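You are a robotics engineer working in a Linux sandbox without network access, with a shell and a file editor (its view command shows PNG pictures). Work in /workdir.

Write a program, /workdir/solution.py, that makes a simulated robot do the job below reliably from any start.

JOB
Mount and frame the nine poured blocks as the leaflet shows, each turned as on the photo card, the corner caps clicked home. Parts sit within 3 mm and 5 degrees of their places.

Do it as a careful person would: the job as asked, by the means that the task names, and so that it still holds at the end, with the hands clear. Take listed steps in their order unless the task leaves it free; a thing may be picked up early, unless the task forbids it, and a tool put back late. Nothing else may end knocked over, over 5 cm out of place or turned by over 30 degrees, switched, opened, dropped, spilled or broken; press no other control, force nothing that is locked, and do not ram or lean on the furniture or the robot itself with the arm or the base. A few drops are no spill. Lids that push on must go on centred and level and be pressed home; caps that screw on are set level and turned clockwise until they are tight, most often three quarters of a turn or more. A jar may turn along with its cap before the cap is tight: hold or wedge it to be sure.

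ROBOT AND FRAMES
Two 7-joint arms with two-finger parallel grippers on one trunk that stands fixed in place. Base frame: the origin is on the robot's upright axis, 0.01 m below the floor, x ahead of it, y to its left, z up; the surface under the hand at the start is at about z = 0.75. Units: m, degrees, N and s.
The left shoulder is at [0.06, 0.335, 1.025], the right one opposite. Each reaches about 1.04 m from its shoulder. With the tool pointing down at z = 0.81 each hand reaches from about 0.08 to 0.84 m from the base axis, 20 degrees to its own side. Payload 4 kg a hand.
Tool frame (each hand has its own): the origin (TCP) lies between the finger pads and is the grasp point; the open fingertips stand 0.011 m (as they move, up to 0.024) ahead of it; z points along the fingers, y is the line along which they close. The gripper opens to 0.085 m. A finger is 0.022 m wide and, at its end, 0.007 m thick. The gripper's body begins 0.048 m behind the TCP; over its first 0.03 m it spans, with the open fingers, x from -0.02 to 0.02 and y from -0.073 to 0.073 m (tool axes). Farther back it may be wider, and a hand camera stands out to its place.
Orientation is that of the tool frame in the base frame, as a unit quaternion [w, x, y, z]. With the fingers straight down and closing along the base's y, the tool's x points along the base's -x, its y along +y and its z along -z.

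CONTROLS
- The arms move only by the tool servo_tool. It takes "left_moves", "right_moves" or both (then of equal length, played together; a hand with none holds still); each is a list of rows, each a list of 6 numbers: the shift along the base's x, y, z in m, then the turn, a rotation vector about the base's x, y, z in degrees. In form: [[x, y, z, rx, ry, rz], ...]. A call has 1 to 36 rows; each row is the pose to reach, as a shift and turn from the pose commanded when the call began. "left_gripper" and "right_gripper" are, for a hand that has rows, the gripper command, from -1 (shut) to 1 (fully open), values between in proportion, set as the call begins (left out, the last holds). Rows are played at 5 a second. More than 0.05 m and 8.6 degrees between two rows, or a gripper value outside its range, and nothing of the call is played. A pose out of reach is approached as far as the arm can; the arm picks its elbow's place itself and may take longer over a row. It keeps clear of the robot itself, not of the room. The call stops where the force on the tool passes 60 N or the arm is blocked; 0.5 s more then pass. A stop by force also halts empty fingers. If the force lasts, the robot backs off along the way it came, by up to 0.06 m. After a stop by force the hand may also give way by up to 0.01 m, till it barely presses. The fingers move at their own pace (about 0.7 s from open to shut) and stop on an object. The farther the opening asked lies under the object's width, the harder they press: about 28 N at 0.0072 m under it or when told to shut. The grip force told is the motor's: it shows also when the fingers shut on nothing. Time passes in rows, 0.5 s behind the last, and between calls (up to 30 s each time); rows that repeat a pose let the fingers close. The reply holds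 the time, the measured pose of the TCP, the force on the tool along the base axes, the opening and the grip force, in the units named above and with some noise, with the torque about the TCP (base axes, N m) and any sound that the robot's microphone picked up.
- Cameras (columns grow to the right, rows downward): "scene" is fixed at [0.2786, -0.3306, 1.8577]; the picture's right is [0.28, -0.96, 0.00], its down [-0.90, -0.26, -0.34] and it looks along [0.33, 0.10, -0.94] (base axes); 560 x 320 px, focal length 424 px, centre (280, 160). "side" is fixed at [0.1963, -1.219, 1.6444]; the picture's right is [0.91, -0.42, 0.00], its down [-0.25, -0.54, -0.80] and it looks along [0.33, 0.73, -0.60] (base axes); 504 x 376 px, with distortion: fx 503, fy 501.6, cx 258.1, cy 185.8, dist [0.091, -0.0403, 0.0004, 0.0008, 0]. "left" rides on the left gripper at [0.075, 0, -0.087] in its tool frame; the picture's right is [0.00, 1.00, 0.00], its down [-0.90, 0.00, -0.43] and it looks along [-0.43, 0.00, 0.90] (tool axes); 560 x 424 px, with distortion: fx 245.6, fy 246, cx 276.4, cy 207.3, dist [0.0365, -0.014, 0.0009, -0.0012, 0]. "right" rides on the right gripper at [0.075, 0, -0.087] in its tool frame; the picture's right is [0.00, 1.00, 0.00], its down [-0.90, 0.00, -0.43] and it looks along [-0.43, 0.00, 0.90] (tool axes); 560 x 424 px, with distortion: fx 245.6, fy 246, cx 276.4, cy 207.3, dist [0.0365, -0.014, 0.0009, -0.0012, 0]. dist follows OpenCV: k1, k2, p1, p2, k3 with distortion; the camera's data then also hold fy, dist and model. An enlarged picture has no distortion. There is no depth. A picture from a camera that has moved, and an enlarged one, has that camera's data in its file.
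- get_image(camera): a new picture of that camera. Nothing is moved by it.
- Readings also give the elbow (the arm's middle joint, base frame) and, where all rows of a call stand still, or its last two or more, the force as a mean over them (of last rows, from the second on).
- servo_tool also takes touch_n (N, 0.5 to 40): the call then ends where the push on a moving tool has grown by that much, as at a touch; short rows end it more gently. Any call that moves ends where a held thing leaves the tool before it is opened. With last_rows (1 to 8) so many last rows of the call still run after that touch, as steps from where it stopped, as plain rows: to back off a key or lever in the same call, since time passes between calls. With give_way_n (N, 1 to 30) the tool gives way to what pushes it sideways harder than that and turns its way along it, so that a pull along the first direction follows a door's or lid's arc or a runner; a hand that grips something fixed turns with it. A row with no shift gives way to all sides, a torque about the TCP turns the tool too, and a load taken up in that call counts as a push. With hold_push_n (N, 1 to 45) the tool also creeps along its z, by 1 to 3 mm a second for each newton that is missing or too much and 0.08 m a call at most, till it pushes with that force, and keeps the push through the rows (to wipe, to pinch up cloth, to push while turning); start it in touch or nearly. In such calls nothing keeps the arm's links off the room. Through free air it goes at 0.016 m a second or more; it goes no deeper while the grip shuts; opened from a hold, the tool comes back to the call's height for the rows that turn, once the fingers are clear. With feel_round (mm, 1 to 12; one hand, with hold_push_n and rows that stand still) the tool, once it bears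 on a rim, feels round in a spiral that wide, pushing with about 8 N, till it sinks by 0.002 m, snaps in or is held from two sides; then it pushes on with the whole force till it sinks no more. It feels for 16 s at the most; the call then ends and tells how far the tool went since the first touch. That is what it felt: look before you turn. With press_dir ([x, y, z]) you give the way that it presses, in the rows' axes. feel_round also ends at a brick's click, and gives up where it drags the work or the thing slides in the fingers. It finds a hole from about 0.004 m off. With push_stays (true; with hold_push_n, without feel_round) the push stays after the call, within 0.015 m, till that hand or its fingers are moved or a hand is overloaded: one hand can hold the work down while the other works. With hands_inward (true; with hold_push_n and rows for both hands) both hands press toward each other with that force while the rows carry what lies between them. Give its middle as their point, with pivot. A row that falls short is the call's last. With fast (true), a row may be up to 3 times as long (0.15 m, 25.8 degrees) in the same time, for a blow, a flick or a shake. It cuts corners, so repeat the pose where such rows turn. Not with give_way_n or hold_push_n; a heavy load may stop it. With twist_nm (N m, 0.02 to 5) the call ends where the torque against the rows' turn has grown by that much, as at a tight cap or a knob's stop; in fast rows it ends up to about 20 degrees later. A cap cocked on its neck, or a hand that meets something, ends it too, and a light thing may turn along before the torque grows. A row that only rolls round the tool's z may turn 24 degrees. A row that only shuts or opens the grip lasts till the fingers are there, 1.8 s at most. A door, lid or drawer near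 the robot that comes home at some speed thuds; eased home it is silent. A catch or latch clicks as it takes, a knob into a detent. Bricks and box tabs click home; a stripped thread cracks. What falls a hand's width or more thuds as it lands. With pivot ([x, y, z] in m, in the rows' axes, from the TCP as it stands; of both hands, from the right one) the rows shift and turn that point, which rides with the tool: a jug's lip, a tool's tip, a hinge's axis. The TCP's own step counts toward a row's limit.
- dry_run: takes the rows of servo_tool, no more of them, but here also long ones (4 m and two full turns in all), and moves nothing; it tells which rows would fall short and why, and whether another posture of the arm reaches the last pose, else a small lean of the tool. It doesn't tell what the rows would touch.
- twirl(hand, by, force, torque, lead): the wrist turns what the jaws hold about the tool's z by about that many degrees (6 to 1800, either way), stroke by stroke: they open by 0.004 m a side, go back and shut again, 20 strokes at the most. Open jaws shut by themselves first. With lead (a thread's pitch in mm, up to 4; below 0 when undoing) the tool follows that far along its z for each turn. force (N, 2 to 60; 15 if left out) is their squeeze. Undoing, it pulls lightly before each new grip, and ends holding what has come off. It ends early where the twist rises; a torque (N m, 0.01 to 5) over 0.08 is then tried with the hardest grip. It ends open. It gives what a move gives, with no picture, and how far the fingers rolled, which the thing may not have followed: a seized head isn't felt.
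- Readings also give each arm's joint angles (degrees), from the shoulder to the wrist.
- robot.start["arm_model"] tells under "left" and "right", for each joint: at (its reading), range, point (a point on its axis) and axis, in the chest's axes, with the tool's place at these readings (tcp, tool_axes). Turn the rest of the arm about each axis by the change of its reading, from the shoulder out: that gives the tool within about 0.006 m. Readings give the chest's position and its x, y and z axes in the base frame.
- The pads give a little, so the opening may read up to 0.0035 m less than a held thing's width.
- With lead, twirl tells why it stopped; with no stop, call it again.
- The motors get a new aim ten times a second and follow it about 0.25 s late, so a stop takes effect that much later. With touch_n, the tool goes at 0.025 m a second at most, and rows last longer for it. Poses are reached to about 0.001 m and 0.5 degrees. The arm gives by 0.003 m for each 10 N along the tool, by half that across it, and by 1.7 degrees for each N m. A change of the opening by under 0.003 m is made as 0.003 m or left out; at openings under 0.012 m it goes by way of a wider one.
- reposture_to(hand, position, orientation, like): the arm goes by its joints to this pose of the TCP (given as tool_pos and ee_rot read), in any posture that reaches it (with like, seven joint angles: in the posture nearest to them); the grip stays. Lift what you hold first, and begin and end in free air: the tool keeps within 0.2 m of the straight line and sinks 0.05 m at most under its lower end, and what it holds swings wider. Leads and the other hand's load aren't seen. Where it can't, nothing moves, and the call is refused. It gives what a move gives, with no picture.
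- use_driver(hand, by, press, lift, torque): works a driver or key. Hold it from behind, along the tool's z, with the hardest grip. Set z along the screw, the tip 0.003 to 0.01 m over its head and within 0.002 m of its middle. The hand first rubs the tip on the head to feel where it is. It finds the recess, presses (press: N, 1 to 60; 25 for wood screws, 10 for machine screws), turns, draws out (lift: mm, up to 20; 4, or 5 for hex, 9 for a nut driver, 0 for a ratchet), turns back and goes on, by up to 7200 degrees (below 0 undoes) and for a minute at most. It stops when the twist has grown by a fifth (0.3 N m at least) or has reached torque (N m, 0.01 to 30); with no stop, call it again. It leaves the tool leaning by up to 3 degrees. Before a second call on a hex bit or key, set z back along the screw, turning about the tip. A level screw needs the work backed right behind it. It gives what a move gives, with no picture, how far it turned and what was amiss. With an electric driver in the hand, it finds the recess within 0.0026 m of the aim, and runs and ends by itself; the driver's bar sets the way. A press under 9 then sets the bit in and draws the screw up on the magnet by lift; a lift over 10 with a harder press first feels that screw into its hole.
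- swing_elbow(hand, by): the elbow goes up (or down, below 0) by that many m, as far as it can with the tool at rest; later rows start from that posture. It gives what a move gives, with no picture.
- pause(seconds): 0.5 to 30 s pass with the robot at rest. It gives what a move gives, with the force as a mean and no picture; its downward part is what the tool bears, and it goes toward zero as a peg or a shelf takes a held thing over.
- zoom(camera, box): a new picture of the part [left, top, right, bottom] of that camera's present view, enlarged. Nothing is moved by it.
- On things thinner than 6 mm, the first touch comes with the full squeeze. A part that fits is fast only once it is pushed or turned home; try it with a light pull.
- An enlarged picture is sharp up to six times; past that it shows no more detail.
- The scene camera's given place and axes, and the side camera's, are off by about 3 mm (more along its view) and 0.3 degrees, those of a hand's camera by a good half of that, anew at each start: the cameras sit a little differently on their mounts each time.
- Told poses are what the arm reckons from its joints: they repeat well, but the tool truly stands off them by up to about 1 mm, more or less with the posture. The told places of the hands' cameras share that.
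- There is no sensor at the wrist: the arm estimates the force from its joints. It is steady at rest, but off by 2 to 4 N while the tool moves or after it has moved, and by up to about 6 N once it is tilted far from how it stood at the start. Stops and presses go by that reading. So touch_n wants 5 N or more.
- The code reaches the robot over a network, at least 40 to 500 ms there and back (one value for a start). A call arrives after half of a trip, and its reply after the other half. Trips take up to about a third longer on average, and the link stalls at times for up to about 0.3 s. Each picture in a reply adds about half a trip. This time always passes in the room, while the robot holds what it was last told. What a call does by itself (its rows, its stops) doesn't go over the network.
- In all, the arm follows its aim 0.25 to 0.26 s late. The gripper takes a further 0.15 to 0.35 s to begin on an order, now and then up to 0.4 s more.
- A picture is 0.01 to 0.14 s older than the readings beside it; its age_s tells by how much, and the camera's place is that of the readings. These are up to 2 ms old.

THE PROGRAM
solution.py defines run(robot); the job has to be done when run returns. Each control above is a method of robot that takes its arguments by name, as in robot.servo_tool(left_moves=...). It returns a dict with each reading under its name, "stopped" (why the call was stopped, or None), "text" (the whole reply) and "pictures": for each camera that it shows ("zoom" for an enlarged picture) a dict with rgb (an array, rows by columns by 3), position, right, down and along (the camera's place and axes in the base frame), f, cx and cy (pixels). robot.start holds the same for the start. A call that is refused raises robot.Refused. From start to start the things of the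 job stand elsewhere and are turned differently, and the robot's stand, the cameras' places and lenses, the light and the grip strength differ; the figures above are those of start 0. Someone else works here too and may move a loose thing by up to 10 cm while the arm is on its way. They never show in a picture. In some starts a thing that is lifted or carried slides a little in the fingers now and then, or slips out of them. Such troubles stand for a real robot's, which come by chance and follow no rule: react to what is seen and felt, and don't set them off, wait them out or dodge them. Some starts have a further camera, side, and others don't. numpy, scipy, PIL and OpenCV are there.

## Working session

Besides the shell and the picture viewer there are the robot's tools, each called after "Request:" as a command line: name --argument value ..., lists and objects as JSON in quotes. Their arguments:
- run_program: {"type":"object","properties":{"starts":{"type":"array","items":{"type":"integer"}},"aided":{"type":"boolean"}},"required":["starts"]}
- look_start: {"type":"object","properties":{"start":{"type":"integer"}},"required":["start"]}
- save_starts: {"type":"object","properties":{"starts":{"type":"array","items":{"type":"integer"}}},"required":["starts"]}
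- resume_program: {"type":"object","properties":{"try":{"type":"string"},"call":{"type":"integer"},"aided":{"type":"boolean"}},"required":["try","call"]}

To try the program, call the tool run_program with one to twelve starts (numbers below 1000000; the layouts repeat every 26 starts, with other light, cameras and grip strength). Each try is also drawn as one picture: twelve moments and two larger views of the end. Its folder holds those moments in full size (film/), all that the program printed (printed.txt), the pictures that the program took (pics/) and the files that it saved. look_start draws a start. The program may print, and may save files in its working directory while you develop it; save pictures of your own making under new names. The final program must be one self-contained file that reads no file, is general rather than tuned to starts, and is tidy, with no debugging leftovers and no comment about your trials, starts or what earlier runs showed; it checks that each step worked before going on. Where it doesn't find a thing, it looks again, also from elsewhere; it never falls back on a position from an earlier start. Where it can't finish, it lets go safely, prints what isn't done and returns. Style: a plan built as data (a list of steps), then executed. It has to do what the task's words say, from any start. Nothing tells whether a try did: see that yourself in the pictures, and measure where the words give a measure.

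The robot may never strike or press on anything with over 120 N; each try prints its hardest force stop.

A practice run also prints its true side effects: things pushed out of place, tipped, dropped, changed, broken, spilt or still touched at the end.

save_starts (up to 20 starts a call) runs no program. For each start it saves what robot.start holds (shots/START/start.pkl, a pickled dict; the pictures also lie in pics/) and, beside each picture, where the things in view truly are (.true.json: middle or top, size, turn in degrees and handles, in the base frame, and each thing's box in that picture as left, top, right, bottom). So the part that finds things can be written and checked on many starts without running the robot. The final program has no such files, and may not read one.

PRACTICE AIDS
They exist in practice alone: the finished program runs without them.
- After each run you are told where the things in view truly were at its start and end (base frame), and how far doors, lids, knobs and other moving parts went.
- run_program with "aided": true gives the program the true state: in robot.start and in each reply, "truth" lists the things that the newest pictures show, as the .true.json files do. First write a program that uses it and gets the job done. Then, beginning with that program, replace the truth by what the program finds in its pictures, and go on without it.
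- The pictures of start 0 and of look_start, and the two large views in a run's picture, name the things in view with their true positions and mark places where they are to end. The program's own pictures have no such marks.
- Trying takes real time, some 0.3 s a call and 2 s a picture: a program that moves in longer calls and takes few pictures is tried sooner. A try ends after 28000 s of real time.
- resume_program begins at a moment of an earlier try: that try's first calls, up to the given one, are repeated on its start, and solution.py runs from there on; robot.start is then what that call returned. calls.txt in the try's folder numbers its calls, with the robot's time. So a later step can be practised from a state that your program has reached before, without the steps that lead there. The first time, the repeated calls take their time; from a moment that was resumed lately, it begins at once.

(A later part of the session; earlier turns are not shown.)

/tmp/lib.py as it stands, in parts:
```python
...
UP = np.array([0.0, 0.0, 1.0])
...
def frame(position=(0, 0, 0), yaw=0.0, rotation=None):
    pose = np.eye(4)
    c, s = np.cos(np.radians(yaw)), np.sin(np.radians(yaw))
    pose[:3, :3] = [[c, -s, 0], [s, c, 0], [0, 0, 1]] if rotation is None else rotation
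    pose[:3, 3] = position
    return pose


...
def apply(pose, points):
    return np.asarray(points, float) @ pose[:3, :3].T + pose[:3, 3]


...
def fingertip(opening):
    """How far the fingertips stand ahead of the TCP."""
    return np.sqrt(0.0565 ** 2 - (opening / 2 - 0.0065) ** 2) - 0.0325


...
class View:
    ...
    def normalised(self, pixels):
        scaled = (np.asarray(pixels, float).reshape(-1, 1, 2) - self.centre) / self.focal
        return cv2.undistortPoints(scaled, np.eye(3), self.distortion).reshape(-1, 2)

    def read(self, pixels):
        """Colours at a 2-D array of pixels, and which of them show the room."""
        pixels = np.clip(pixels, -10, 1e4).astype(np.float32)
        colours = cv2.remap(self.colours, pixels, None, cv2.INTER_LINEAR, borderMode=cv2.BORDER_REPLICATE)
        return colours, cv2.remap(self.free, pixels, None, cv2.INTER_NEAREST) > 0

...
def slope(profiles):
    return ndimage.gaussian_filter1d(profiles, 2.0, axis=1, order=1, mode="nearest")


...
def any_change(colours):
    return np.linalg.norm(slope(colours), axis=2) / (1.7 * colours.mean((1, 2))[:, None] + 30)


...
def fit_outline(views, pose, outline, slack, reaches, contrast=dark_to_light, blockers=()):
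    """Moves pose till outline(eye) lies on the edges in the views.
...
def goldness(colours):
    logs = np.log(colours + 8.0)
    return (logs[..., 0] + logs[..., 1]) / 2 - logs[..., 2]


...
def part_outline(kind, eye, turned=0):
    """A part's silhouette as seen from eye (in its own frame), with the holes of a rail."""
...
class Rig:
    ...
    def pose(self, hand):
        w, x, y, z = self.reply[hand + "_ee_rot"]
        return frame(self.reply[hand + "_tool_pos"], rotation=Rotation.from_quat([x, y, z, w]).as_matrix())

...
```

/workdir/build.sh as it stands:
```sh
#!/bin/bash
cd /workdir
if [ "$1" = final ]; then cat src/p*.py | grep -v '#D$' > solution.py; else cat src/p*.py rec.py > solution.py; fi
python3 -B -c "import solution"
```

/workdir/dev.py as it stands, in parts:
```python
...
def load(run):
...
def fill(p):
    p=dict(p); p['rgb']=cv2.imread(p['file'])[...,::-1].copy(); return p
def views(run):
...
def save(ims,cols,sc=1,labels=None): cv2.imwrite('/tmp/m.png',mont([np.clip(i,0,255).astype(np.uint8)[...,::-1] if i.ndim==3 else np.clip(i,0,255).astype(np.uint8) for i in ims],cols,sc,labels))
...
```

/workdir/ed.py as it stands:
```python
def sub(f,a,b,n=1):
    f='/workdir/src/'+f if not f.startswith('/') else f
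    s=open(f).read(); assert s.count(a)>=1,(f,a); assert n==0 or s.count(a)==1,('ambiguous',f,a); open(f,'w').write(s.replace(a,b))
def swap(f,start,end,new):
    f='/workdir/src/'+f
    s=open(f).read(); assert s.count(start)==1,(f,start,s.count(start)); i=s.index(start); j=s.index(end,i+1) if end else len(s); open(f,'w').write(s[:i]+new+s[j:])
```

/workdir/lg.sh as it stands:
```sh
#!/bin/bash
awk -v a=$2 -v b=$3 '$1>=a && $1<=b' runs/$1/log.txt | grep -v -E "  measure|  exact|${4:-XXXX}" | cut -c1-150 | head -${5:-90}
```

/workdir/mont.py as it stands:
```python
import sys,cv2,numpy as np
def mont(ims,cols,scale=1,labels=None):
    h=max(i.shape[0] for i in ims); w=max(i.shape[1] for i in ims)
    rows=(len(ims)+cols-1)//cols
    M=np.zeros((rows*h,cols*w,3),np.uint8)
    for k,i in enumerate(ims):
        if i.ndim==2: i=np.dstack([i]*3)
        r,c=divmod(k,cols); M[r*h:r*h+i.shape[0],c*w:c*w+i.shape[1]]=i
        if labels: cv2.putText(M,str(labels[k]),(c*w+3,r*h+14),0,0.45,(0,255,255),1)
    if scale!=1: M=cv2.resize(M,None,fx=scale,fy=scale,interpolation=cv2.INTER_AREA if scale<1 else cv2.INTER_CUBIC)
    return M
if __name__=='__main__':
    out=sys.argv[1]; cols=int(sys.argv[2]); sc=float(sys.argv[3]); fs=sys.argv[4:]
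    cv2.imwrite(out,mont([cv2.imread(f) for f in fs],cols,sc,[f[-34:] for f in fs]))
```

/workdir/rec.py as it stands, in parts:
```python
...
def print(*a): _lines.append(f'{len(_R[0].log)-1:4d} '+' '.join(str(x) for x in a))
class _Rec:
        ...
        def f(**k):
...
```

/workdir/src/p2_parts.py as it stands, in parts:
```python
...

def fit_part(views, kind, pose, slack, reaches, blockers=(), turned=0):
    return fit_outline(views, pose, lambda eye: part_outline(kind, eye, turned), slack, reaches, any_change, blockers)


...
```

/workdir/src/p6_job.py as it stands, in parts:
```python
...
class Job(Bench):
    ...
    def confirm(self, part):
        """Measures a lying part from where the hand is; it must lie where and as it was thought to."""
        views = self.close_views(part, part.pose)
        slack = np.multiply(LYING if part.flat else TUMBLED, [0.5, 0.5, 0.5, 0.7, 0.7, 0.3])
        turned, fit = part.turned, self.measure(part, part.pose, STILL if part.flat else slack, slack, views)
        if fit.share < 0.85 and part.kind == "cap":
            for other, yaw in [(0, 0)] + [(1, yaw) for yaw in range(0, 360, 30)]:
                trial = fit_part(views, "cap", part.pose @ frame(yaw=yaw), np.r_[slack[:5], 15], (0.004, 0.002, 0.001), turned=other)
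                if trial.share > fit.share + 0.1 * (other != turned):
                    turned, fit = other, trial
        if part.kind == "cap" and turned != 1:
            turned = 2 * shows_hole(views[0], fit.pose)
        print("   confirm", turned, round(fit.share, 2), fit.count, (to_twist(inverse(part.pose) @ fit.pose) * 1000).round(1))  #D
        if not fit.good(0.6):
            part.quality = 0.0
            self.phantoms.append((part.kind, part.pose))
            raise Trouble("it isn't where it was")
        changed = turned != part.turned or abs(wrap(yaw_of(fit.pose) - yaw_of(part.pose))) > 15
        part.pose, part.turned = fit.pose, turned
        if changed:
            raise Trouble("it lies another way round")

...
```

View /tmp/m.png

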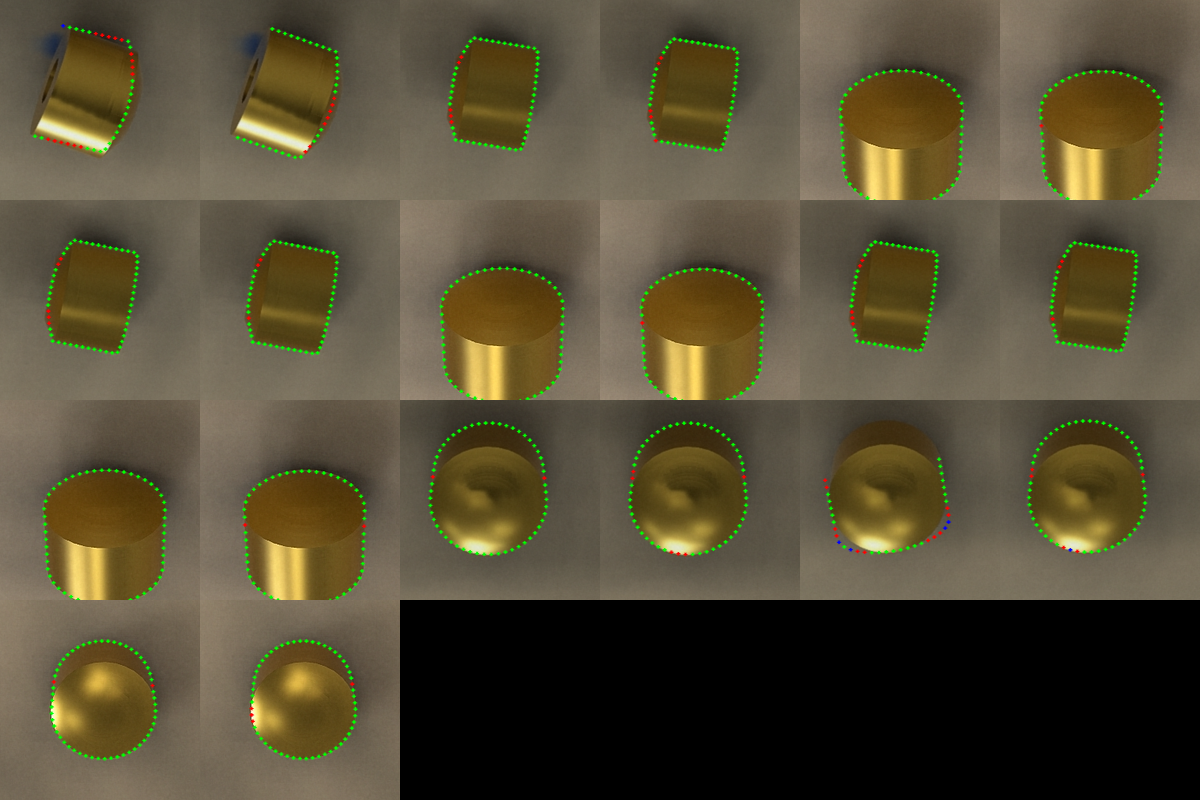

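```bash
cd /workdir && cat > t9.py <<'E'
from dev import *
def gold(c): return -slope(goldness(c))*0.25
def mix(c): return gold(c)+0.3*any_change(c)
for run in ['runs/015_start36','runs/015_start39','runs/015_start37','runs/016_start14']:
  L=open(run+'/log.txt').read().split('\n'); step='';calls={}
  for l in L:
    if len(l)>5 and l[5]!=' ': step=l
    if ('confirm' in l or ' held' in l) and ('cap' in step or 'upright' in step): calls[int(l[:4])]=l
  for v in views(run):
    if v.call not in calls: continue
    held=' held' in calls[v.call]
    z=[t for t in load(run)[0][2]['truth'] if 'board' in t['name']][0]['foot_top_z'][0] if not held else apply(v.tool,[[x,0,fingertip(.016)] for x in(-.011,.011)])[:,2].min()-.002
    d=v.pose[:3,:3]@np.r_[v.normalised([[280,212]])[0],1]; p=v.eye+d*(z+.006-v.eye[2])/d[2]; pose=frame(p-UP*.006)
    out=[]
    for con in (any_change,gold,mix):
        R=[(fit_outline([v],pose@frame(yaw=yaw),lambda e:part_outline('cap',e,o),[.003,.003,.0004,.2,.2,15],(0.004, 0.002, 0.001),con),o) for o,yaw in [(0,0)]+([] if held else [(1,y) for y in range(0,360,20)])]
        out.append(max(R,key=lambda r:r[0].share))
    print(run[-2:],v.call,'held' if held else '    ',[(float(round(f.share,2)),o) for f,o in out],((out[2][0].pose-out[0][0].pose)[:3,3]*1000).round(2))
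E
python3 t9.py | head -70
```

```text
36 403      [(0.66, 0), (0.77, 0), (0.61, 0)] [-0.33 -0.1  -0.18]
36 411 held [(0.46, 0), (0.77, 0), (0.67, 0)] [0.06 0.06 0.07]
36 414 held [(0.44, 0), (0.51, 0), (0.28, 0)] [ 0.09 -0.28 -0.  ]
36 433      [(0.98, 0), (0.88, 0), (0.96, 0)] [-0.01  0.02  0.  ]
36 441 held [(0.97, 0), (0.9, 0), (1.0, 0)] [-0.04  0.03  0.  ]
36 444 held [(1.0, 0), (0.83, 0), (1.0, 0)] [0.   0.   0.01]
36 466      [(0.62, 0), (0.8, 0), (0.61, 0)] [-0.09  0.01 -0.01]
36 474 held [(0.12, 0), (0.94, 0), (1.0, 0)] [ 0.17 -0.06  0.22]
36 477 held [(0.18, 0), (0.94, 0), (0.97, 0)] [ 0.04 -0.5   0.14]
36 494      [(0.38, 1), (0.32, 1), (0.38, 1)] [ 1.81  1.1  -0.08]
36 498      [(0.68, 0), (0.43, 1), (0.57, 1)] [-0.46 -2.11 -0.02]
36 506      [(0.56, 1), (0.46, 1), (0.5, 1)] [0.61 1.27 0.01]
39 456      [(0.95, 0), (0.89, 0), (0.98, 0)] [ 0.01 -0.01 -0.02]
39 464 held [(1.0, 0), (0.83, 0), (1.0, 0)] [-0.01 -0.01  0.01]
39 467 held [(0.48, 0), (0.76, 0), (0.0, 0)] [-0.23 -1.44  0.01]
39 484      [(1.0, 0), (0.89, 0), (1.0, 0)] [ 0.02 -0.01 -0.06]
39 497      [(0.57, 1), (0.95, 0), (0.95, 0)] [-0.02 -0.49  0.09]
39 505 held [(1.0, 0), (1.0, 0), (1.0, 0)] [-0.07 -0.02 -0.15]
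39 508 held [(1.0, 0), (1.0, 0), (1.0, 0)] [-0.   -0.03 -0.07]
39 512 held [(1.0, 0), (1.0, 0), (1.0, 0)] [-0.01 -0.   -0.07]
39 518 held [(1.0, 0), (1.0, 0), (1.0, 0)] [0.02 0.01 0.01]
39 521 held [(0.47, 0), (1.0, 0), (1.0, 0)] [0.19 0.25 0.  ]
39 525 held [(0.55, 0), (1.0, 0), (1.0, 0)] [ 0.09  0.4  -0.11]
39 531 held [(1.0, 0), (1.0, 0), (1.0, 0)] [0.02 0.02 0.01]
39 534 held [(0.43, 0), (1.0, 0), (0.93, 0)] [ 0.28  0.19 -0.02]
39 538 held [(0.96, 0), (1.0, 0), (0.93, 0)] [ 0.15 -0.01  0.02]
39 542 held [(0.54, 0), (0.57, 0), (0.5, 0)] [-0.02  0.03  0.  ]
39 548      [(0.96, 0), (0.95, 0), (0.95, 0)] [0.04 0.   0.04]
39 556 held [(1.0, 0), (1.0, 0), (1.0, 0)] [-0.06 -0.02 -0.14]
39 559 held [(1.0, 0), (1.0, 0), (1.0, 0)] [-0.   -0.02 -0.06]
39 563 held [(0.96, 0), (0.97, 0), (1.0, 0)] [ 0.01 -0.03 -0.04]
39 569 held [(1.0, 0), (0.6, 0), (0.96, 0)] [0.02 0.02 0.  ]
39 572 held [(0.41, 0), (0.93, 0), (0.39, 0)] [ 0.14  0.03 -0.01]
39 585      [(0.65, 1), (0.95, 0), (0.54, 1)] [ 0.04  0.29 -0.06]
39 593 held [(1.0, 0), (0.9, 0), (1.0, 0)] [-0.    0.01 -0.  ]
39 596 held [(0.39, 0), (0.87, 0), (1.0, 0)] [ 0.47  1.   -0.11]
39 618      [(0.96, 0), (0.8, 0), (0.96, 0)] [0.11 0.   0.19]
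39 629      [(0.64, 1), (0.84, 0), (0.96, 0)] [ 0.65 -0.28  0.06]
39 637 held [(0.81, 0), (0.82, 0), (1.0, 0)] [-0.14  0.02 -0.08]
39 640 held [(0.26, 0), (0.81, 0), (0.11, 0)] [ 2.12 -1.86 -0.01]
39 654      [(0.79, 0), (0.8, 0), (0.95, 0)] [ 0.05  0.04 -0.11]
39 663 held [(1.0, 0), (1.0, 0), (1.0, 0)] [-0.02 -0.01  0.02]
39 666 held [(0.0, 0), (0.96, 0), (0.96, 0)] [ 2.45 -1.36 -0.02]
37 409      [(0.89, 0), (0.84, 0), (0.93, 0)] [0.02 0.03 0.05]
37 417 held [(0.5, 0), (0.0, 0), (0.0, 0)] [ 0.16 -0.03  0.09]
37 420 held [(0.38, 0), (0.37, 0), (0.69, 0)] [ 2.19 -0.66  0.28]
37 438      [(0.73, 0), (0.75, 0), (0.71, 0)] [0.01 0.02 0.  ]
37 447 held [(0.5, 0), (0.65, 0), (0.65, 0)] [-0.27  0.05 -0.02]
37 450 held [(0.9, 0), (0.71, 0), (0.84, 0)] [ 0.03 -0.01 -0.02]
14 79      [(0.96, 0), (0.84, 0), (0.96, 0)] [ 0.02  0.1  -0.  ]
14 95      [(0.59, 1), (0.82, 1), (0.84, 1)] [-0.73 -0.42  0.07]
14 99      [(0.59, 1), (0.86, 0), (0.98, 0)] [1.08 0.03 0.07]
14 116      [(0.84, 1), (0.88, 1), (0.89, 1)] [-0.09  0.07 -0.09]
14 119      [(0.96, 1), (0.61, 1), (0.86, 1)] [ 0.2  -0.09  0.17]
14 132      [(0.98, 0), (0.89, 0), (0.96, 0)] [0.01 0.   0.02]
14 149      [(0.82, 1), (0.88, 1), (0.88, 1)] [-0.09  0.04 -0.02]
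14 152      [(0.97, 1), (0.79, 1), (0.91, 1)] [ 1.17  0.29 -0.45]
14 165      [(0.98, 0), (0.89, 0), (0.98, 0)] [-0.01  0.    0.  ]
14 182      [(0.82, 1), (0.89, 1), (0.89, 1)] [-0.07  0.04 -0.05]
14 187      [(1.0, 1), (0.82, 1), (0.91, 1)] [ 0.19 -0.04  0.19]
14 202      [(1.0, 0), (0.91, 0), (0.98, 0)] [-0.01  0.01  0.01]
14 219      [(0.86, 1), (0.88, 1), (0.89, 1)] [-0.13  0.04 -0.02]
14 222      [(0.95, 1), (0.62, 1), (0.91, 1)] [-1.   -0.35  0.59]
```

```bash
cd /workdir && python3 - <<'E'
from ed import *
sub('p2_parts.py','''def fit_part(views, kind, pose, slack, reaches, blockers=(), turned=0):
    return fit_outline(views, pose, lambda eye: part_outline(kind, eye, turned), slack, reaches, any_change, blockers)
''','''def brass_to_plain(colours):
    return 0.3 * any_change(colours) - 0.25 * slope(goldness(colours))


def fit_part(views, kind, pose, slack, reaches, blockers=(), turned=0):
    contrast = brass_to_plain if kind == "cap" else any_change
    return fit_outline(views, pose, lambda eye: part_outline(kind, eye, turned), slack, reaches, contrast, blockers)
''')
sub('p6_job.py','for yaw in range(0, 360, 30)]:','for yaw in range(0, 360, 20)]:')
E
./build.sh
```

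```text
(no output)
```

Request:
run_program --starts '[28,30,31,47,62,63]' --aided true

```text
start 28: the program ran to its end; ended at 1060 s after 549 calls; force stops 0; side effects: none; picture: runs/017_start28/film.png
truly, at the start (base frame, m): backing board middle [0.679, -0.014, 0.749], turned -87.0 degrees; purple poured block middle [0.687, -0.359, 0.74], turned -179.0 degrees; pink poured block middle [0.839, -0.405, 0.74], turned 22.0 degrees; red poured block middle [0.61, -0.367, 0.74], turned -73.0 degrees; blue poured block middle [0.77, -0.215, 0.74], turned -171.0 degrees; white poured block middle [0.674, -0.189, 0.74], turned 28.0 degrees; orange poured block middle [0.666, -0.474, 0.74], turned -80.0 degrees; teal poured block middle [0.761, -0.38, 0.74], turned 39.0 degrees; green poured block middle [0.458, -0.323, 0.74], turned 68.0 degrees; yellow poured block middle [0.481, -0.166, 0.74], turned 88.0 degrees; long frame rail middle [0.624, 0.149, 0.738], turned 6.0 degrees; short frame rail middle [0.659, 0.193, 0.738], turned 5.0 degrees; long frame rail middle [0.786, 0.289, 0.738], turned -167.0 degrees; short frame rail middle [0.79, 0.463, 0.738], turned -163.0 degrees; corner cap middle [0.596, 0.399, 0.737], turned 40.0 degrees; corner cap middle [0.803, 0.21, 0.737], turned 97.0 degrees
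truly, at the end (base frame, m): backing board middle [0.657, -0.017, 0.749], turned -87.0 degrees; purple poured block middle [0.705, 0.048, 0.751], turned -87.0 degrees; pink poured block middle [0.707, -0.014, 0.751], turned -87.0 degrees; red poured block middle [0.711, -0.076, 0.751], turned -87.0 degrees; blue poured block middle [0.642, 0.044, 0.751], turned -87.0 degrees; white poured block middle [0.646, -0.017, 0.751], turned -87.0 degrees; orange poured block middle [0.648, -0.078, 0.751], turned -87.0 degrees; teal poured block middle [0.58, 0.042, 0.751], turned -87.0 degrees; green poured block middle [0.583, -0.02, 0.751], turned -87.0 degrees; yellow poured block middle [0.587, -0.082, 0.751], turned -87.0 degrees; long frame rail middle [0.64, 0.091, 0.753], turned 3.0 degrees; short frame rail middle [0.763, -0.011, 0.753], turned -87.0 degrees; long frame rail middle [0.651, -0.125, 0.753], turned -177.0 degrees; short frame rail middle [0.527, -0.023, 0.753], turned 93.0 degrees; corner cap middle [0.533, -0.131, 0.766], turned -9.0 degrees; corner cap middle [0.758, 0.096, 0.766], turned 91.0 degrees
 121 top middle block: it isn't where it was
 125 top middle block: it isn't where it was
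 129 top middle block: it isn't where it was
 141 top middle block: it sits badly in the fingers
 225 middle right block: it slipped out of the fingers
 549 The picture is mounted and framed.

start 30: the program ran to its end; ended at 3219 s after 1319 calls; force stops 0; side effects: none; picture: runs/017_start30/film.png
truly, at the start (base frame, m): backing board middle [0.638, -0.033, 0.748], turned -86.0 degrees; purple poured block middle [0.607, -0.49, 0.739], turned 178.0 degrees; pink poured block middle [0.727, -0.39, 0.739], turned -4.0 degrees; red poured block middle [0.433, -0.235, 0.739], turned 69.0 degrees; blue poured block middle [0.703, -0.2, 0.739], turned -119.0 degrees; white poured block middle [0.565, -0.356, 0.739], turned 85.0 degrees; orange poured block middle [0.599, -0.224, 0.739], turned -98.0 degrees; teal poured block middle [0.685, -0.298, 0.739], turned 57.0 degrees; green poured block middle [0.654, -0.415, 0.739], turned 100.0 degrees; yellow poured block middle [0.526, -0.226, 0.739], turned -82.0 degrees; long frame rail middle [0.409, -0.031, 0.737], turned -90.0 degrees; short frame rail middle [0.613, 0.2, 0.737], turned -10.0 degrees; long frame rail middle [0.76, 0.447, 0.737], turned -89.0 degrees; short frame rail middle [0.595, 0.287, 0.737], turned 16.0 degrees; corner cap middle [0.507, 0.367, 0.736], turned 83.0 degrees; corner cap middle [0.542, 0.132, 0.736], turned 18.0 degrees
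truly, at the end (base frame, m): backing board middle [0.638, -0.033, 0.748], turned -86.0 degrees; purple poured block middle [0.684, 0.033, 0.75], turned -86.0 degrees; pink poured block middle [0.689, -0.029, 0.75], turned -86.0 degrees; red poured block middle [0.693, -0.092, 0.75], turned -86.0 degrees; blue poured block middle [0.622, 0.027, 0.75], turned -86.0 degrees; white poured block middle [0.627, -0.034, 0.75], turned -86.0 degrees; orange poured block middle [0.631, -0.095, 0.75], turned -86.0 degrees; teal poured block middle [0.56, 0.023, 0.75], turned -86.0 degrees; green poured block middle [0.565, -0.039, 0.75], turned -85.0 degrees; yellow poured block middle [0.57, -0.101, 0.75], turned -86.0 degrees; long frame rail middle [0.618, 0.074, 0.752], turned 4.0 degrees; short frame rail middle [0.745, -0.026, 0.752], turned 94.0 degrees; long frame rail middle [0.635, -0.142, 0.752], turned -176.0 degrees; short frame rail middle [0.509, -0.043, 0.756], turned -86.0 degrees; corner cap middle [0.507, 0.367, 0.736], turned 83.0 degrees; corner cap middle [0.542, 0.132, 0.736], turned 18.0 degrees
 235 bottom right block: it slipped out of the fingers
 317 top rail: it slipped out of the fingers
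 396 bottom rail: it doesn't sit right
 457 bottom rail: it isn't to be seen
 512 bottom rail: it isn't to be seen
 569 bottom rail: it isn't to be seen
 626 bottom rail: it isn't to be seen
 683 bottom rail: it isn't to be seen
 740 bottom rail: it isn't to be seen
 797 bottom rail: it isn't to be seen
 854 bottom rail: it isn't to be seen
 911 bottom rail: it isn't to be seen
 968 bottom rail: it isn't to be seen
1025 bottom rail: it isn't to be seen
1147 bottom rail: it isn't to be seen
1204 bottom rail: it isn't to be seen
1261 bottom rail: it isn't to be seen
1318 bottom rail: it isn't to be seen
1319 Not done: bottom rail; top left cap; top right cap; bottom left cap; bottom right cap

start 31: the program ran to its end; ended at 3163 s after 1253 calls; force stops 0; side effects: none; picture: runs/017_start31/film.png
truly, at the start (base frame, m): backing board middle [0.558, 0.013, 0.756], turned 87.0 degrees; purple poured block middle [0.602, -0.176, 0.747], turned -129.0 degrees; pink poured block middle [0.619, -0.274, 0.747], turned -116.0 degrees; red poured block middle [0.759, -0.106, 0.747], turned 76.0 degrees; blue poured block middle [0.73, -0.285, 0.747], turned 31.0 degrees; white poured block middle [0.443, -0.29, 0.747], turned -117.0 degrees; orange poured block middle [0.471, -0.376, 0.747], turned -72.0 degrees; teal poured block middle [0.618, -0.408, 0.747], turned 6.0 degrees; green poured block middle [0.701, -0.198, 0.747], turned 74.0 degrees; yellow poured block middle [0.518, -0.198, 0.747], turned -63.0 degrees; long frame rail middle [0.6, 0.154, 0.745], turned -4.0 degrees; short frame rail middle [0.681, 0.201, 0.745], turned -3.0 degrees; long frame rail middle [0.788, 0.448, 0.745], turned 12.0 degrees; short frame rail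 middle [0.423, 0.359, 0.745], turned -80.0 degrees; corner cap middle [0.653, 0.251, 0.744], turned 152.0 degrees; corner cap middle [0.944, 0.358, 0.744], turned -127.0 degrees
truly, at the end (base frame, m): backing board middle [0.558, 0.013, 0.756], turned 87.0 degrees; purple poured block middle [0.505, -0.046, 0.758], turned 87.0 degrees; pink poured block middle [0.508, 0.016, 0.758], turned 87.0 degrees; red poured block middle [0.512, 0.078, 0.758], turned 86.0 degrees; blue poured block middle [0.566, -0.049, 0.758], turned 87.0 degrees; white poured block middle [0.57, 0.013, 0.758], turned 87.0 degrees; orange poured block middle [0.573, 0.074, 0.758], turned 86.0 degrees; teal poured block middle [0.629, -0.053, 0.758], turned 87.0 degrees; green poured block middle [0.632, 0.009, 0.758], turned 87.0 degrees; yellow poured block middle [0.636, 0.072, 0.758], turned 87.0 degrees; long frame rail middle [0.564, -0.095, 0.76], turned -3.0 degrees; short frame rail middle [0.452, 0.019, 0.76], turned -93.0 degrees; long frame rail middle [0.576, 0.121, 0.76], turned -3.0 degrees; short frame rail middle [0.412, 0.352, 0.747], turned -76.0 degrees; corner cap middle [0.653, 0.251, 0.744], turned 152.0 degrees; corner cap middle [0.944, 0.358, 0.744], turned -127.0 degrees
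 325 bottom rail: it slipped out of the fingers
 389 bottom rail: it isn't to be seen
 446 bottom rail: it isn't to be seen
 503 bottom rail: it isn't to be seen
 560 bottom rail: it isn't to be seen
 617 bottom rail: it isn't to be seen
 674 bottom rail: it isn't to be seen
 731 bottom rail: it isn't to be seen
 788 bottom rail: it isn't to be seen
 845 bottom rail: it isn't to be seen
 902 bottom rail: it isn't to be seen
 959 bottom rail: it isn't to be seen
1016 bottom rail: it isn't to be seen
1140 bottom rail: it isn't to be seen
1195 bottom rail: it isn't to be seen
1252 bottom rail: it isn't to be seen
1253 Not done: bottom rail; top left cap; top right cap; bottom left cap; bottom right cap

start 47: the program ran to its end; ended at 1047 s after 513 calls; force stops 0; side effects: none; picture: runs/017_start47/film.png
truly, at the start (base frame, m): backing board middle [0.693, 0.003, 0.749], turned -93.0 degrees; purple poured block middle [0.781, -0.33, 0.74], turned 47.0 degrees; pink poured block middle [0.836, -0.427, 0.74], turned 49.0 degrees; red poured block middle [0.495, -0.147, 0.74], turned -4.0 degrees; blue poured block middle [0.88, -0.173, 0.74], turned -59.0 degrees; white poured block middle [0.564, -0.321, 0.74], turned 51.0 degrees; orange poured block middle [0.727, -0.167, 0.74], turned -76.0 degrees; teal poured block middle [0.745, -0.243, 0.74], turned -164.0 degrees; green poured block middle [0.659, -0.375, 0.74], turned -167.0 degrees; yellow poured block middle [0.627, -0.244, 0.74], turned -98.0 degrees; long frame rail middle [0.686, 0.161, 0.738], turned 1.0 degrees; short frame rail middle [0.729, 0.242, 0.738], turned 9.0 degrees; long frame rail middle [0.73, 0.288, 0.738], turned 2.0 degrees; short frame rail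 middle [0.731, 0.339, 0.738], turned 2.0 degrees; corner cap middle [0.889, 0.268, 0.737], turned 124.0 degrees; corner cap middle [0.51, 0.457, 0.737], turned 92.0 degrees
truly, at the end (base frame, m): backing board middle [0.658, 0.004, 0.749], turned -93.0 degrees; purple poured block middle [0.712, 0.064, 0.751], turned -92.0 degrees; pink poured block middle [0.709, 0.001, 0.751], turned -93.0 degrees; red poured block middle [0.706, -0.06, 0.751], turned -92.0 degrees; blue poured block middle [0.65, 0.066, 0.751], turned -93.0 degrees; white poured block middle [0.646, 0.005, 0.751], turned -92.0 degrees; orange poured block middle [0.644, -0.057, 0.751], turned -93.0 degrees; teal poured block middle [0.588, 0.069, 0.751], turned -93.0 degrees; green poured block middle [0.585, 0.008, 0.751], turned -93.0 degrees; yellow poured block middle [0.582, -0.055, 0.751], turned -92.0 degrees; long frame rail middle [0.652, 0.113, 0.753], turned -3.0 degrees; short frame rail middle [0.765, 0.0, 0.753], turned 88.0 degrees; long frame rail middle [0.642, -0.104, 0.753], turned -2.0 degrees; short frame rail middle [0.529, 0.01, 0.753], turned -93.0 degrees; corner cap middle [0.534, 0.118, 0.766], turned 174.0 degrees; corner cap middle [0.524, -0.098, 0.766], turned 34.0 degrees
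 513 The picture is mounted and framed.

start 62: the program ran to its end; ended at 1084 s after 495 calls; force stops 0; side effects: none; picture: runs/017_start62/film.png
truly, at the start (base frame, m): backing board middle [0.67, -0.119, 0.749], turned -85.0 degrees; purple poured block middle [0.818, -0.325, 0.74], turned -139.0 degrees; pink poured block middle [0.788, -0.48, 0.74], turned -72.0 degrees; red poured block middle [0.672, -0.304, 0.74], turned -77.0 degrees; blue poured block middle [0.757, -0.405, 0.74], turned -108.0 degrees; white poured block middle [0.623, -0.391, 0.74], turned 154.0 degrees; orange poured block middle [0.68, -0.516, 0.74], turned -169.0 degrees; teal poured block middle [0.79, -0.569, 0.74], turned 164.0 degrees; green poured block middle [0.485, -0.233, 0.74], turned -119.0 degrees; yellow poured block middle [0.535, -0.514, 0.74], turned 143.0 degrees; long frame rail middle [0.715, 0.04, 0.738], turned 0.0 degrees; short frame rail middle [0.708, 0.083, 0.738], turned 2.0 degrees; long frame rail middle [0.678, 0.12, 0.738], turned 4.0 degrees; short frame rail middle [0.692, 0.294, 0.738], turned -156.0 degrees; corner cap middle [0.805, 0.164, 0.737], turned -120.0 degrees; corner cap middle [0.408, 0.055, 0.737], turned -131.0 degrees
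truly, at the end (base frame, m): backing board middle [0.642, -0.121, 0.749], turned -85.0 degrees; purple poured block middle [0.688, -0.054, 0.751], turned -85.0 degrees; pink poured block middle [0.693, -0.116, 0.751], turned -86.0 degrees; red poured block middle [0.698, -0.179, 0.751], turned -85.0 degrees; blue poured block middle [0.626, -0.06, 0.751], turned -85.0 degrees; white poured block middle [0.631, -0.121, 0.751], turned -85.0 degrees; orange poured block middle [0.636, -0.183, 0.751], turned -85.0 degrees; teal poured block middle [0.564, -0.065, 0.751], turned -85.0 degrees; green poured block middle [0.569, -0.127, 0.751], turned -85.0 degrees; yellow poured block middle [0.575, -0.188, 0.751], turned -85.0 degrees; long frame rail middle [0.622, -0.014, 0.753], turned 5.0 degrees; short frame rail middle [0.749, -0.112, 0.753], turned 95.0 degrees; long frame rail middle [0.64, -0.229, 0.753], turned 5.0 degrees; short frame rail middle [0.513, -0.132, 0.753], turned 95.0 degrees; corner cap middle [0.522, -0.239, 0.766], turned -169.0 degrees; corner cap middle [0.757, -0.219, 0.766], turned -176.0 degrees
 495 The picture is mounted and framed.

start 63: the program ran to its end; ended at 1047 s after 533 calls; force stops 0; side effects: none; picture: runs/017_start63/film.png
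truly, at the start (base frame, m): backing board middle [0.667, 0.082, 0.758], turned -82.0 degrees; purple poured block middle [0.636, -0.095, 0.749], turned -7.0 degrees; pink poured block middle [0.855, -0.269, 0.749], turned -64.0 degrees; red poured block middle [0.471, -0.128, 0.749], turned -116.0 degrees; blue poured block middle [0.82, -0.16, 0.749], turned 123.0 degrees; white poured block middle [0.773, -0.284, 0.749], turned 102.0 degrees; orange poured block middle [0.728, -0.097, 0.749], turned 14.0 degrees; teal poured block middle [0.637, -0.311, 0.749], turned 12.0 degrees; green poured block middle [0.667, -0.167, 0.749], turned 123.0 degrees; yellow poured block middle [0.563, -0.14, 0.749], turned 112.0 degrees; long frame rail middle [0.613, 0.236, 0.747], turned 14.0 degrees; short frame rail middle [0.646, 0.307, 0.747], turned 15.0 degrees; long frame rail middle [0.677, 0.363, 0.747], turned 13.0 degrees; short frame rail middle [0.811, 0.511, 0.747], turned -81.0 degrees; corner cap middle [0.469, 0.488, 0.746], turned -28.0 degrees; corner cap middle [0.53, 0.5, 0.746], turned -173.0 degrees
truly, at the end (base frame, m): backing board middle [0.667, 0.082, 0.758], turned -82.0 degrees; purple poured block middle [0.709, 0.149, 0.76], turned -82.0 degrees; pink poured block middle [0.718, 0.089, 0.76], turned -82.0 degrees; red poured block middle [0.726, 0.027, 0.76], turned -82.0 degrees; blue poured block middle [0.647, 0.141, 0.76], turned -82.0 degrees; white poured block middle [0.656, 0.08, 0.76], turned -82.0 degrees; orange poured block middle [0.664, 0.019, 0.76], turned -82.0 degrees; teal poured block middle [0.586, 0.133, 0.76], turned -82.0 degrees; green poured block middle [0.594, 0.072, 0.76], turned -82.0 degrees; yellow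 poured block middle [0.603, 0.01, 0.76], turned -82.0 degrees; long frame rail middle [0.641, 0.187, 0.762], turned 8.0 degrees; short frame rail middle [0.773, 0.096, 0.762], turned 98.0 degrees; long frame rail middle [0.67, -0.027, 0.762], turned 8.0 degrees; short frame rail middle [0.539, 0.064, 0.762], turned -82.0 degrees; corner cap middle [0.524, 0.171, 0.775], turned -76.0 degrees; corner cap middle [0.787, -0.011, 0.775], turned 78.0 degrees
 167 middle left block: it doesn't sit right
 220 middle right block: it slipped out of the fingers
 533 The picture is mounted and framed.
```

```bash
cd /workdir; ./lg.sh 017_start30 300 400 'hole' 70; echo; ./lg.sh 017_start31 300 335 hole 30
```

```text
 300    held 0.91 75 [-0.5  0.3  0.   0.   1.4 -1.7]
 303    held 0.85 70 [ 0.5 -0.  -0.   0.8  0.5  0.8]
 304    down 0.0 -0.1 [-0.6 -0.3 -0.9]
 308    sits 0.92 81 [-0.4  0.7 -3.6 18.7 37.6 -2.1]
 308 top rail 671.0
 308   route 2.1 left [  0.636   0.196   0.76   -9.654 -19.979  -0.044] 0.034 seat
 311    confirm 0 0.8 127 [ 0.5 -0.3  0.1  0.4  0.4  0.9]
 314    grip 0.018 23.9 [-0.4 -0.4  0.7  2.1 -4.5 -1.6]
 316    !! {'stopped': 'stopped in row 6 (left hand): the held thing left the tool; the commanded pose is now the measured one'}
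 317 top rail: it slipped out of the fingers
 317 top rail 688.0
 322   route 2.2 right [ 0.614  0.185  0.76   5.764 24.95  -0.106] 0.034 seat
 326    confirm 0 0.96 93 [ 1.4 -0.   0.4  0.1 -1.7 -7.5]
 329    grip 0.018 25.3 [-0.3  0.1  0.2 -1.3 -2.8 -0.7]
 333    board 0.89 157 [ 1.  -0.9  0.  -0.   0.  -6.6]
 335    held 0.94 76 [-0.3  0.   0.1  0.2  1.9 -1.1]
 337       align [0.   0.51] 0.57 None
 339    held 0.96 78 [ 0.1  0.4  0.  -0.  -0.9 -1.5]
 342    held 0.94 81 [ 0.1 -0.6  0.1 -0.1  0.1 -5.1]
 343    down 0.0 0.5 [-0.1 -0.3  3.4]
 347    sits 0.88 70 [-0.   0.1  0.1 -0.  -0.2 -2.9]
 347 bottom rail 745.6
 347   route 0.1 left [ 0.615  0.294  0.757 15.76   0.049 -0.024] 0.034 seat
 353    confirm 0 0.94 141 [-2.5 -0.6  0.5  0.  -0.6  7.1]
 356    grip 0.018 24.1 [-0.3  0.1 -0.5 -2.7  3.2 -3.2]
 360    board 0.91 164 [-0.3  0.3  1.1  0.  -0.   1.4]
 362    held 0.91 82 [ 0.  -0.2 -0.1  0.2  0.8  1.2]
 364       align [ 0.38 -0.27] 0.75 None
 366    held 0.91 83 [ 0.1  0.4 -0.2 -0.1 10.   0.4]
 369    held 0.85 77 [-0.1 -0.1 -0.1  0.   1.6  0.8]
 370    down 0.0 2.4 [0.1 1.2 0.1]
 372    down 0.0016 2.4 [-3.1  1.6  8. ]
 374    held 0.93 71 [-0.5 -0.5  0.   0.3  8.7  1.7]
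 375    down 0.0 2.4 [-1.6  1.2 -0.6]
 380    board 0.9 163 [-0.2  0.3  1.2  0.  -0.   0.8]
 382    held 0.89 79 [ 0.1  0.2 -0.1  0.1 -8.4 -1.7]
 384       align [ 0.21 -0.49] 0.49 None
 386    held 0.94 85 [-0.   0.1 -1.  -1.  -7.1 -0.7]
 389    held 0.9 84 [ 0.1 -0.  -0.1  0.2  0.3  2.1]
 390    down 0.0 1.9 [-0.5  0.   2.3]
 392    down 0.0016 1.8 [-2.8  2.2  8.8]
 396    sits 0.82 97 [ 1.   0.6 -0.1 83.9 60.8  0.7]
 396 bottom rail: it doesn't sit right
 396 bottom rail 827.8

 303    board 0.94 149 [-2.1 -0.5  0.8 -0.   0.  -0.3]
 305    held 0.92 82 [ 0.1  0.1 -0.2  0.   2.8  7.4]
 307       align [ 0.44 -0.02] 0.62 None
 309    held 0.88 80 [ 0.2 -0.4 -0.1 -0.   4.9  0.1]
 312    held 0.86 78 [-0.3  0.2 -0.1 -0.1  1.5 -0. ]
 313    down 0.0 -0.4 [-1.5 -1.8  1.9]
 317    sits 0.82 99 [-0.3 -0.5 -0.1 -0.2  1.2  1.8]
 317 bottom rail 686.8
 317   route 0.7 left [  0.426   0.339   0.766 -80.023 -10.226  -0.005] 0.034 seat
 320    confirm 0 0.9 148 [ 2.2 -0.5  0.1 -0.1  7.3 -3.2]
 323    grip 0.018 22.6 [ 0.3  0.2 -0.5  2.7 -2.1  0.9]
 324    !! {'stopped': 'stopped in row 3 (left hand): the held thing left the tool; the commanded pose is now the measured one'}
 325 bottom rail: it slipped out of the fingers
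 325 bottom rail 702.5
```

```bash
cd /workdir && ./lg.sh 017_start30 255 300 'hole' 70; python3 - <<'E'
from dev import *
for run,cs in (('runs/017_start30',(278,308,347,396,398)),('runs/017_start31',(320,327,340))):
    log=load(run)
    for c in cs:
        while not log[c][2].get('truth'): c+=1
        print(c,[(t['name'][:5],t['centre'],t['tilt'],t['foot_top_z']) for t in log[c][2]['truth'] if 'rail' in t['name']])
log=load('runs/017_start31')
print(log[324][1]['left_moves'])
for c in (322,323,324,325): print({k:v for k,v in log[c][2].items() if k in('time_s','left_tool_pos','left_width','left_wrist_force')})
ims=[]
for run,cs in (('runs/017_start30',(307,308,374,395,396,398)),('runs/017_start31',(320,327,329))):
    log=load(run)
    for c in cs:
        for p in log[c][2]['pictures'].values(): ims.append(cv2.resize(fill(p)['rgb'],(560,424)))
save(ims,3,.85)
E
```

```text
 255    held 1.0 88 [ 0.2 -0.1  0.3 -0.9  1.1  0.3]
 256    down 0.0 0.1 [-0.6  0.2  1.1]
 259    sits 0.97 109 [ 0.5 -0.1 -0.   0.5 -0.3 -2.4]
 259 left rail 584.2
 259   route 1.1 left [  0.411  -0.058   0.758 -90.177  -0.021   0.082] 0.034 seat
 263    confirm 0 0.82 114 [ 1.1 -2.  -0.1  0.4  3.5  6.8]
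 266    grip 0.018 24.2 [-0.6  0.   0.1 -2.4 -2.5  1.9]
 270    board 0.88 166 [-0.4  0.7  0.4 -0.   0.   8.7]
 272    held 0.96 82 [ 0.3 -0.   0.1 -0.4 -1.4  0.4]
 274       align [-0.33  0.1 ] 0.37 None
 276    held 0.94 80 [-0.1 -0.2 -0.2  0.3 -6.  -2.5]
 279    held 0.89 76 [-0.1  0.2 -0.2  0.4 -4.6  0.1]
 280    down 0.0 -0.8 [-0.5  1.7  1.3]
 284    sits 0.82 117 [ -0.1   0.5  -1.9  42.4 -26.3  -1.5]
 284 right rail 629.4
 284   route 2.4 left [ 0.76   0.455  0.76  91.075 19.998  0.007] 0.034 seat
 287    confirm 0 0.82 75 [-0.6 -0.7 -0.1  0.1  2.7 -0.6]
 290    grip 0.018 29.7 [ 0.3 -0.3 -0.2  0.2  5.   0.5]
 294    board 0.78 146 [-0.8  0.1 -0.  -0.   0.   2. ]
 296    held 0.85 70 [ 0.4 -0.1 -0.1 -0.2 -3.4  0.8]
 298       align [0.47 0.47] 0.55 None
 300    held 0.91 75 [-0.5  0.3  0.   0.   1.4 -1.7]
278 [('long ', [0.619, 0.074, 0.769], 0, [0.761, 0.776]), ('short', [0.613, 0.2, 0.737], 0, [0.73, 0.744]), ('long ', [0.76, 0.447, 0.737], 0, [0.73, 0.744]), ('short', [0.595, 0.287, 0.737], 0, [0.73, 0.744])]
308 [('long ', [0.618, 0.074, 0.752], 0, [0.745, 0.759]), ('short', [0.613, 0.2, 0.737], 0, [0.73, 0.744]), ('long ', [0.635, -0.142, 0.752], 0, [0.745, 0.759]), ('short', [0.595, 0.287, 0.737], 0, [0.73, 0.744])]
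347 [('long ', [0.618, 0.074, 0.752], 0, [0.745, 0.759]), ('short', [0.744, -0.026, 0.752], 0, [0.745, 0.759]), ('long ', [0.635, -0.142, 0.752], 0, [0.745, 0.759]), ('short', [0.595, 0.287, 0.737], 0, [0.73, 0.744])]
396 [('long ', [0.618, 0.074, 0.752], 0, [0.745, 0.759]), ('short', [0.745, -0.026, 0.752], 0, [0.745, 0.759]), ('long ', [0.635, -0.142, 0.752], 0, [0.745, 0.759]), ('short', [0.509, -0.043, 0.756], 5, [0.745, 0.767])]
398 [('long ', [0.618, 0.074, 0.752], 0, [0.745, 0.759]), ('short', [0.745, -0.026, 0.752], 0, [0.745, 0.759]), ('long ', [0.635, -0.142, 0.752], 0, [0.745, 0.759]), ('short', [0.509, -0.043, 0.756], 5, [0.745, 0.767])]
320 [('long ', [0.564, -0.095, 0.76], 0, [0.753, 0.767]), ('short', [0.452, 0.019, 0.76], 0, [0.753, 0.767]), ('long ', [0.576, 0.121, 0.76], 0, [0.753, 0.767]), ('short', [0.423, 0.359, 0.745], 0, [0.738, 0.752])]
327 [('long ', [0.564, -0.095, 0.76], 0, [0.753, 0.767]), ('short', [0.452, 0.019, 0.76], 0, [0.753, 0.767]), ('long ', [0.576, 0.121, 0.76], 0, [0.753, 0.767]), ('short', [0.412, 0.352, 0.747], 90, [0.738, 0.756])]
340 [('long ', [0.564, -0.095, 0.76], 0, [0.753, 0.767]), ('short', [0.452, 0.019, 0.76], 0, [0.753, 0.767]), ('long ', [0.576, 0.121, 0.76], 0, [0.753, 0.767]), ('short', [0.412, 0.352, 0.747], 90, [0.738, 0.756])]
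[[0.0, 0.0, 0.012697512383381682, 1.3972970644772706e-14, 2.4653320209220717e-15, -8.956053897691685e-18], [0.0, 0.0, 0.025395024766763252, 1.3972970644772706e-14, 2.4653320209220717e-15, -8.956053897691685e-18], [0.0, 0.0, 0.038092537150144934, 1.3972970644772706e-14, 2.4653320209220717e-15, -8.956053897691685e-18]]
{'time_s': 696.9, 'left_tool_pos': [0.4263, 0.337, 0.7652], 'left_wrist_force': [-1.0, -0.2, 0.0], 'left_width': 0.034}
{'time_s': 699.6, 'left_tool_pos': [0.4262, 0.337, 0.7651], 'left_wrist_force': [-0.9, -0.1, 0.1], 'left_width': 0.018}
{'time_s': 701.3, 'left_tool_pos': [0.4267, 0.3365, 0.8035], 'left_wrist_force': [0.7, -1.7, -1.0], 'left_width': 0.008}
{'time_s': 702.5, 'left_tool_pos': [0.4265, 0.3366, 0.8034], 'left_wrist_force': [0.8, -1.7, -1.1], 'left_width': 0.012}
```

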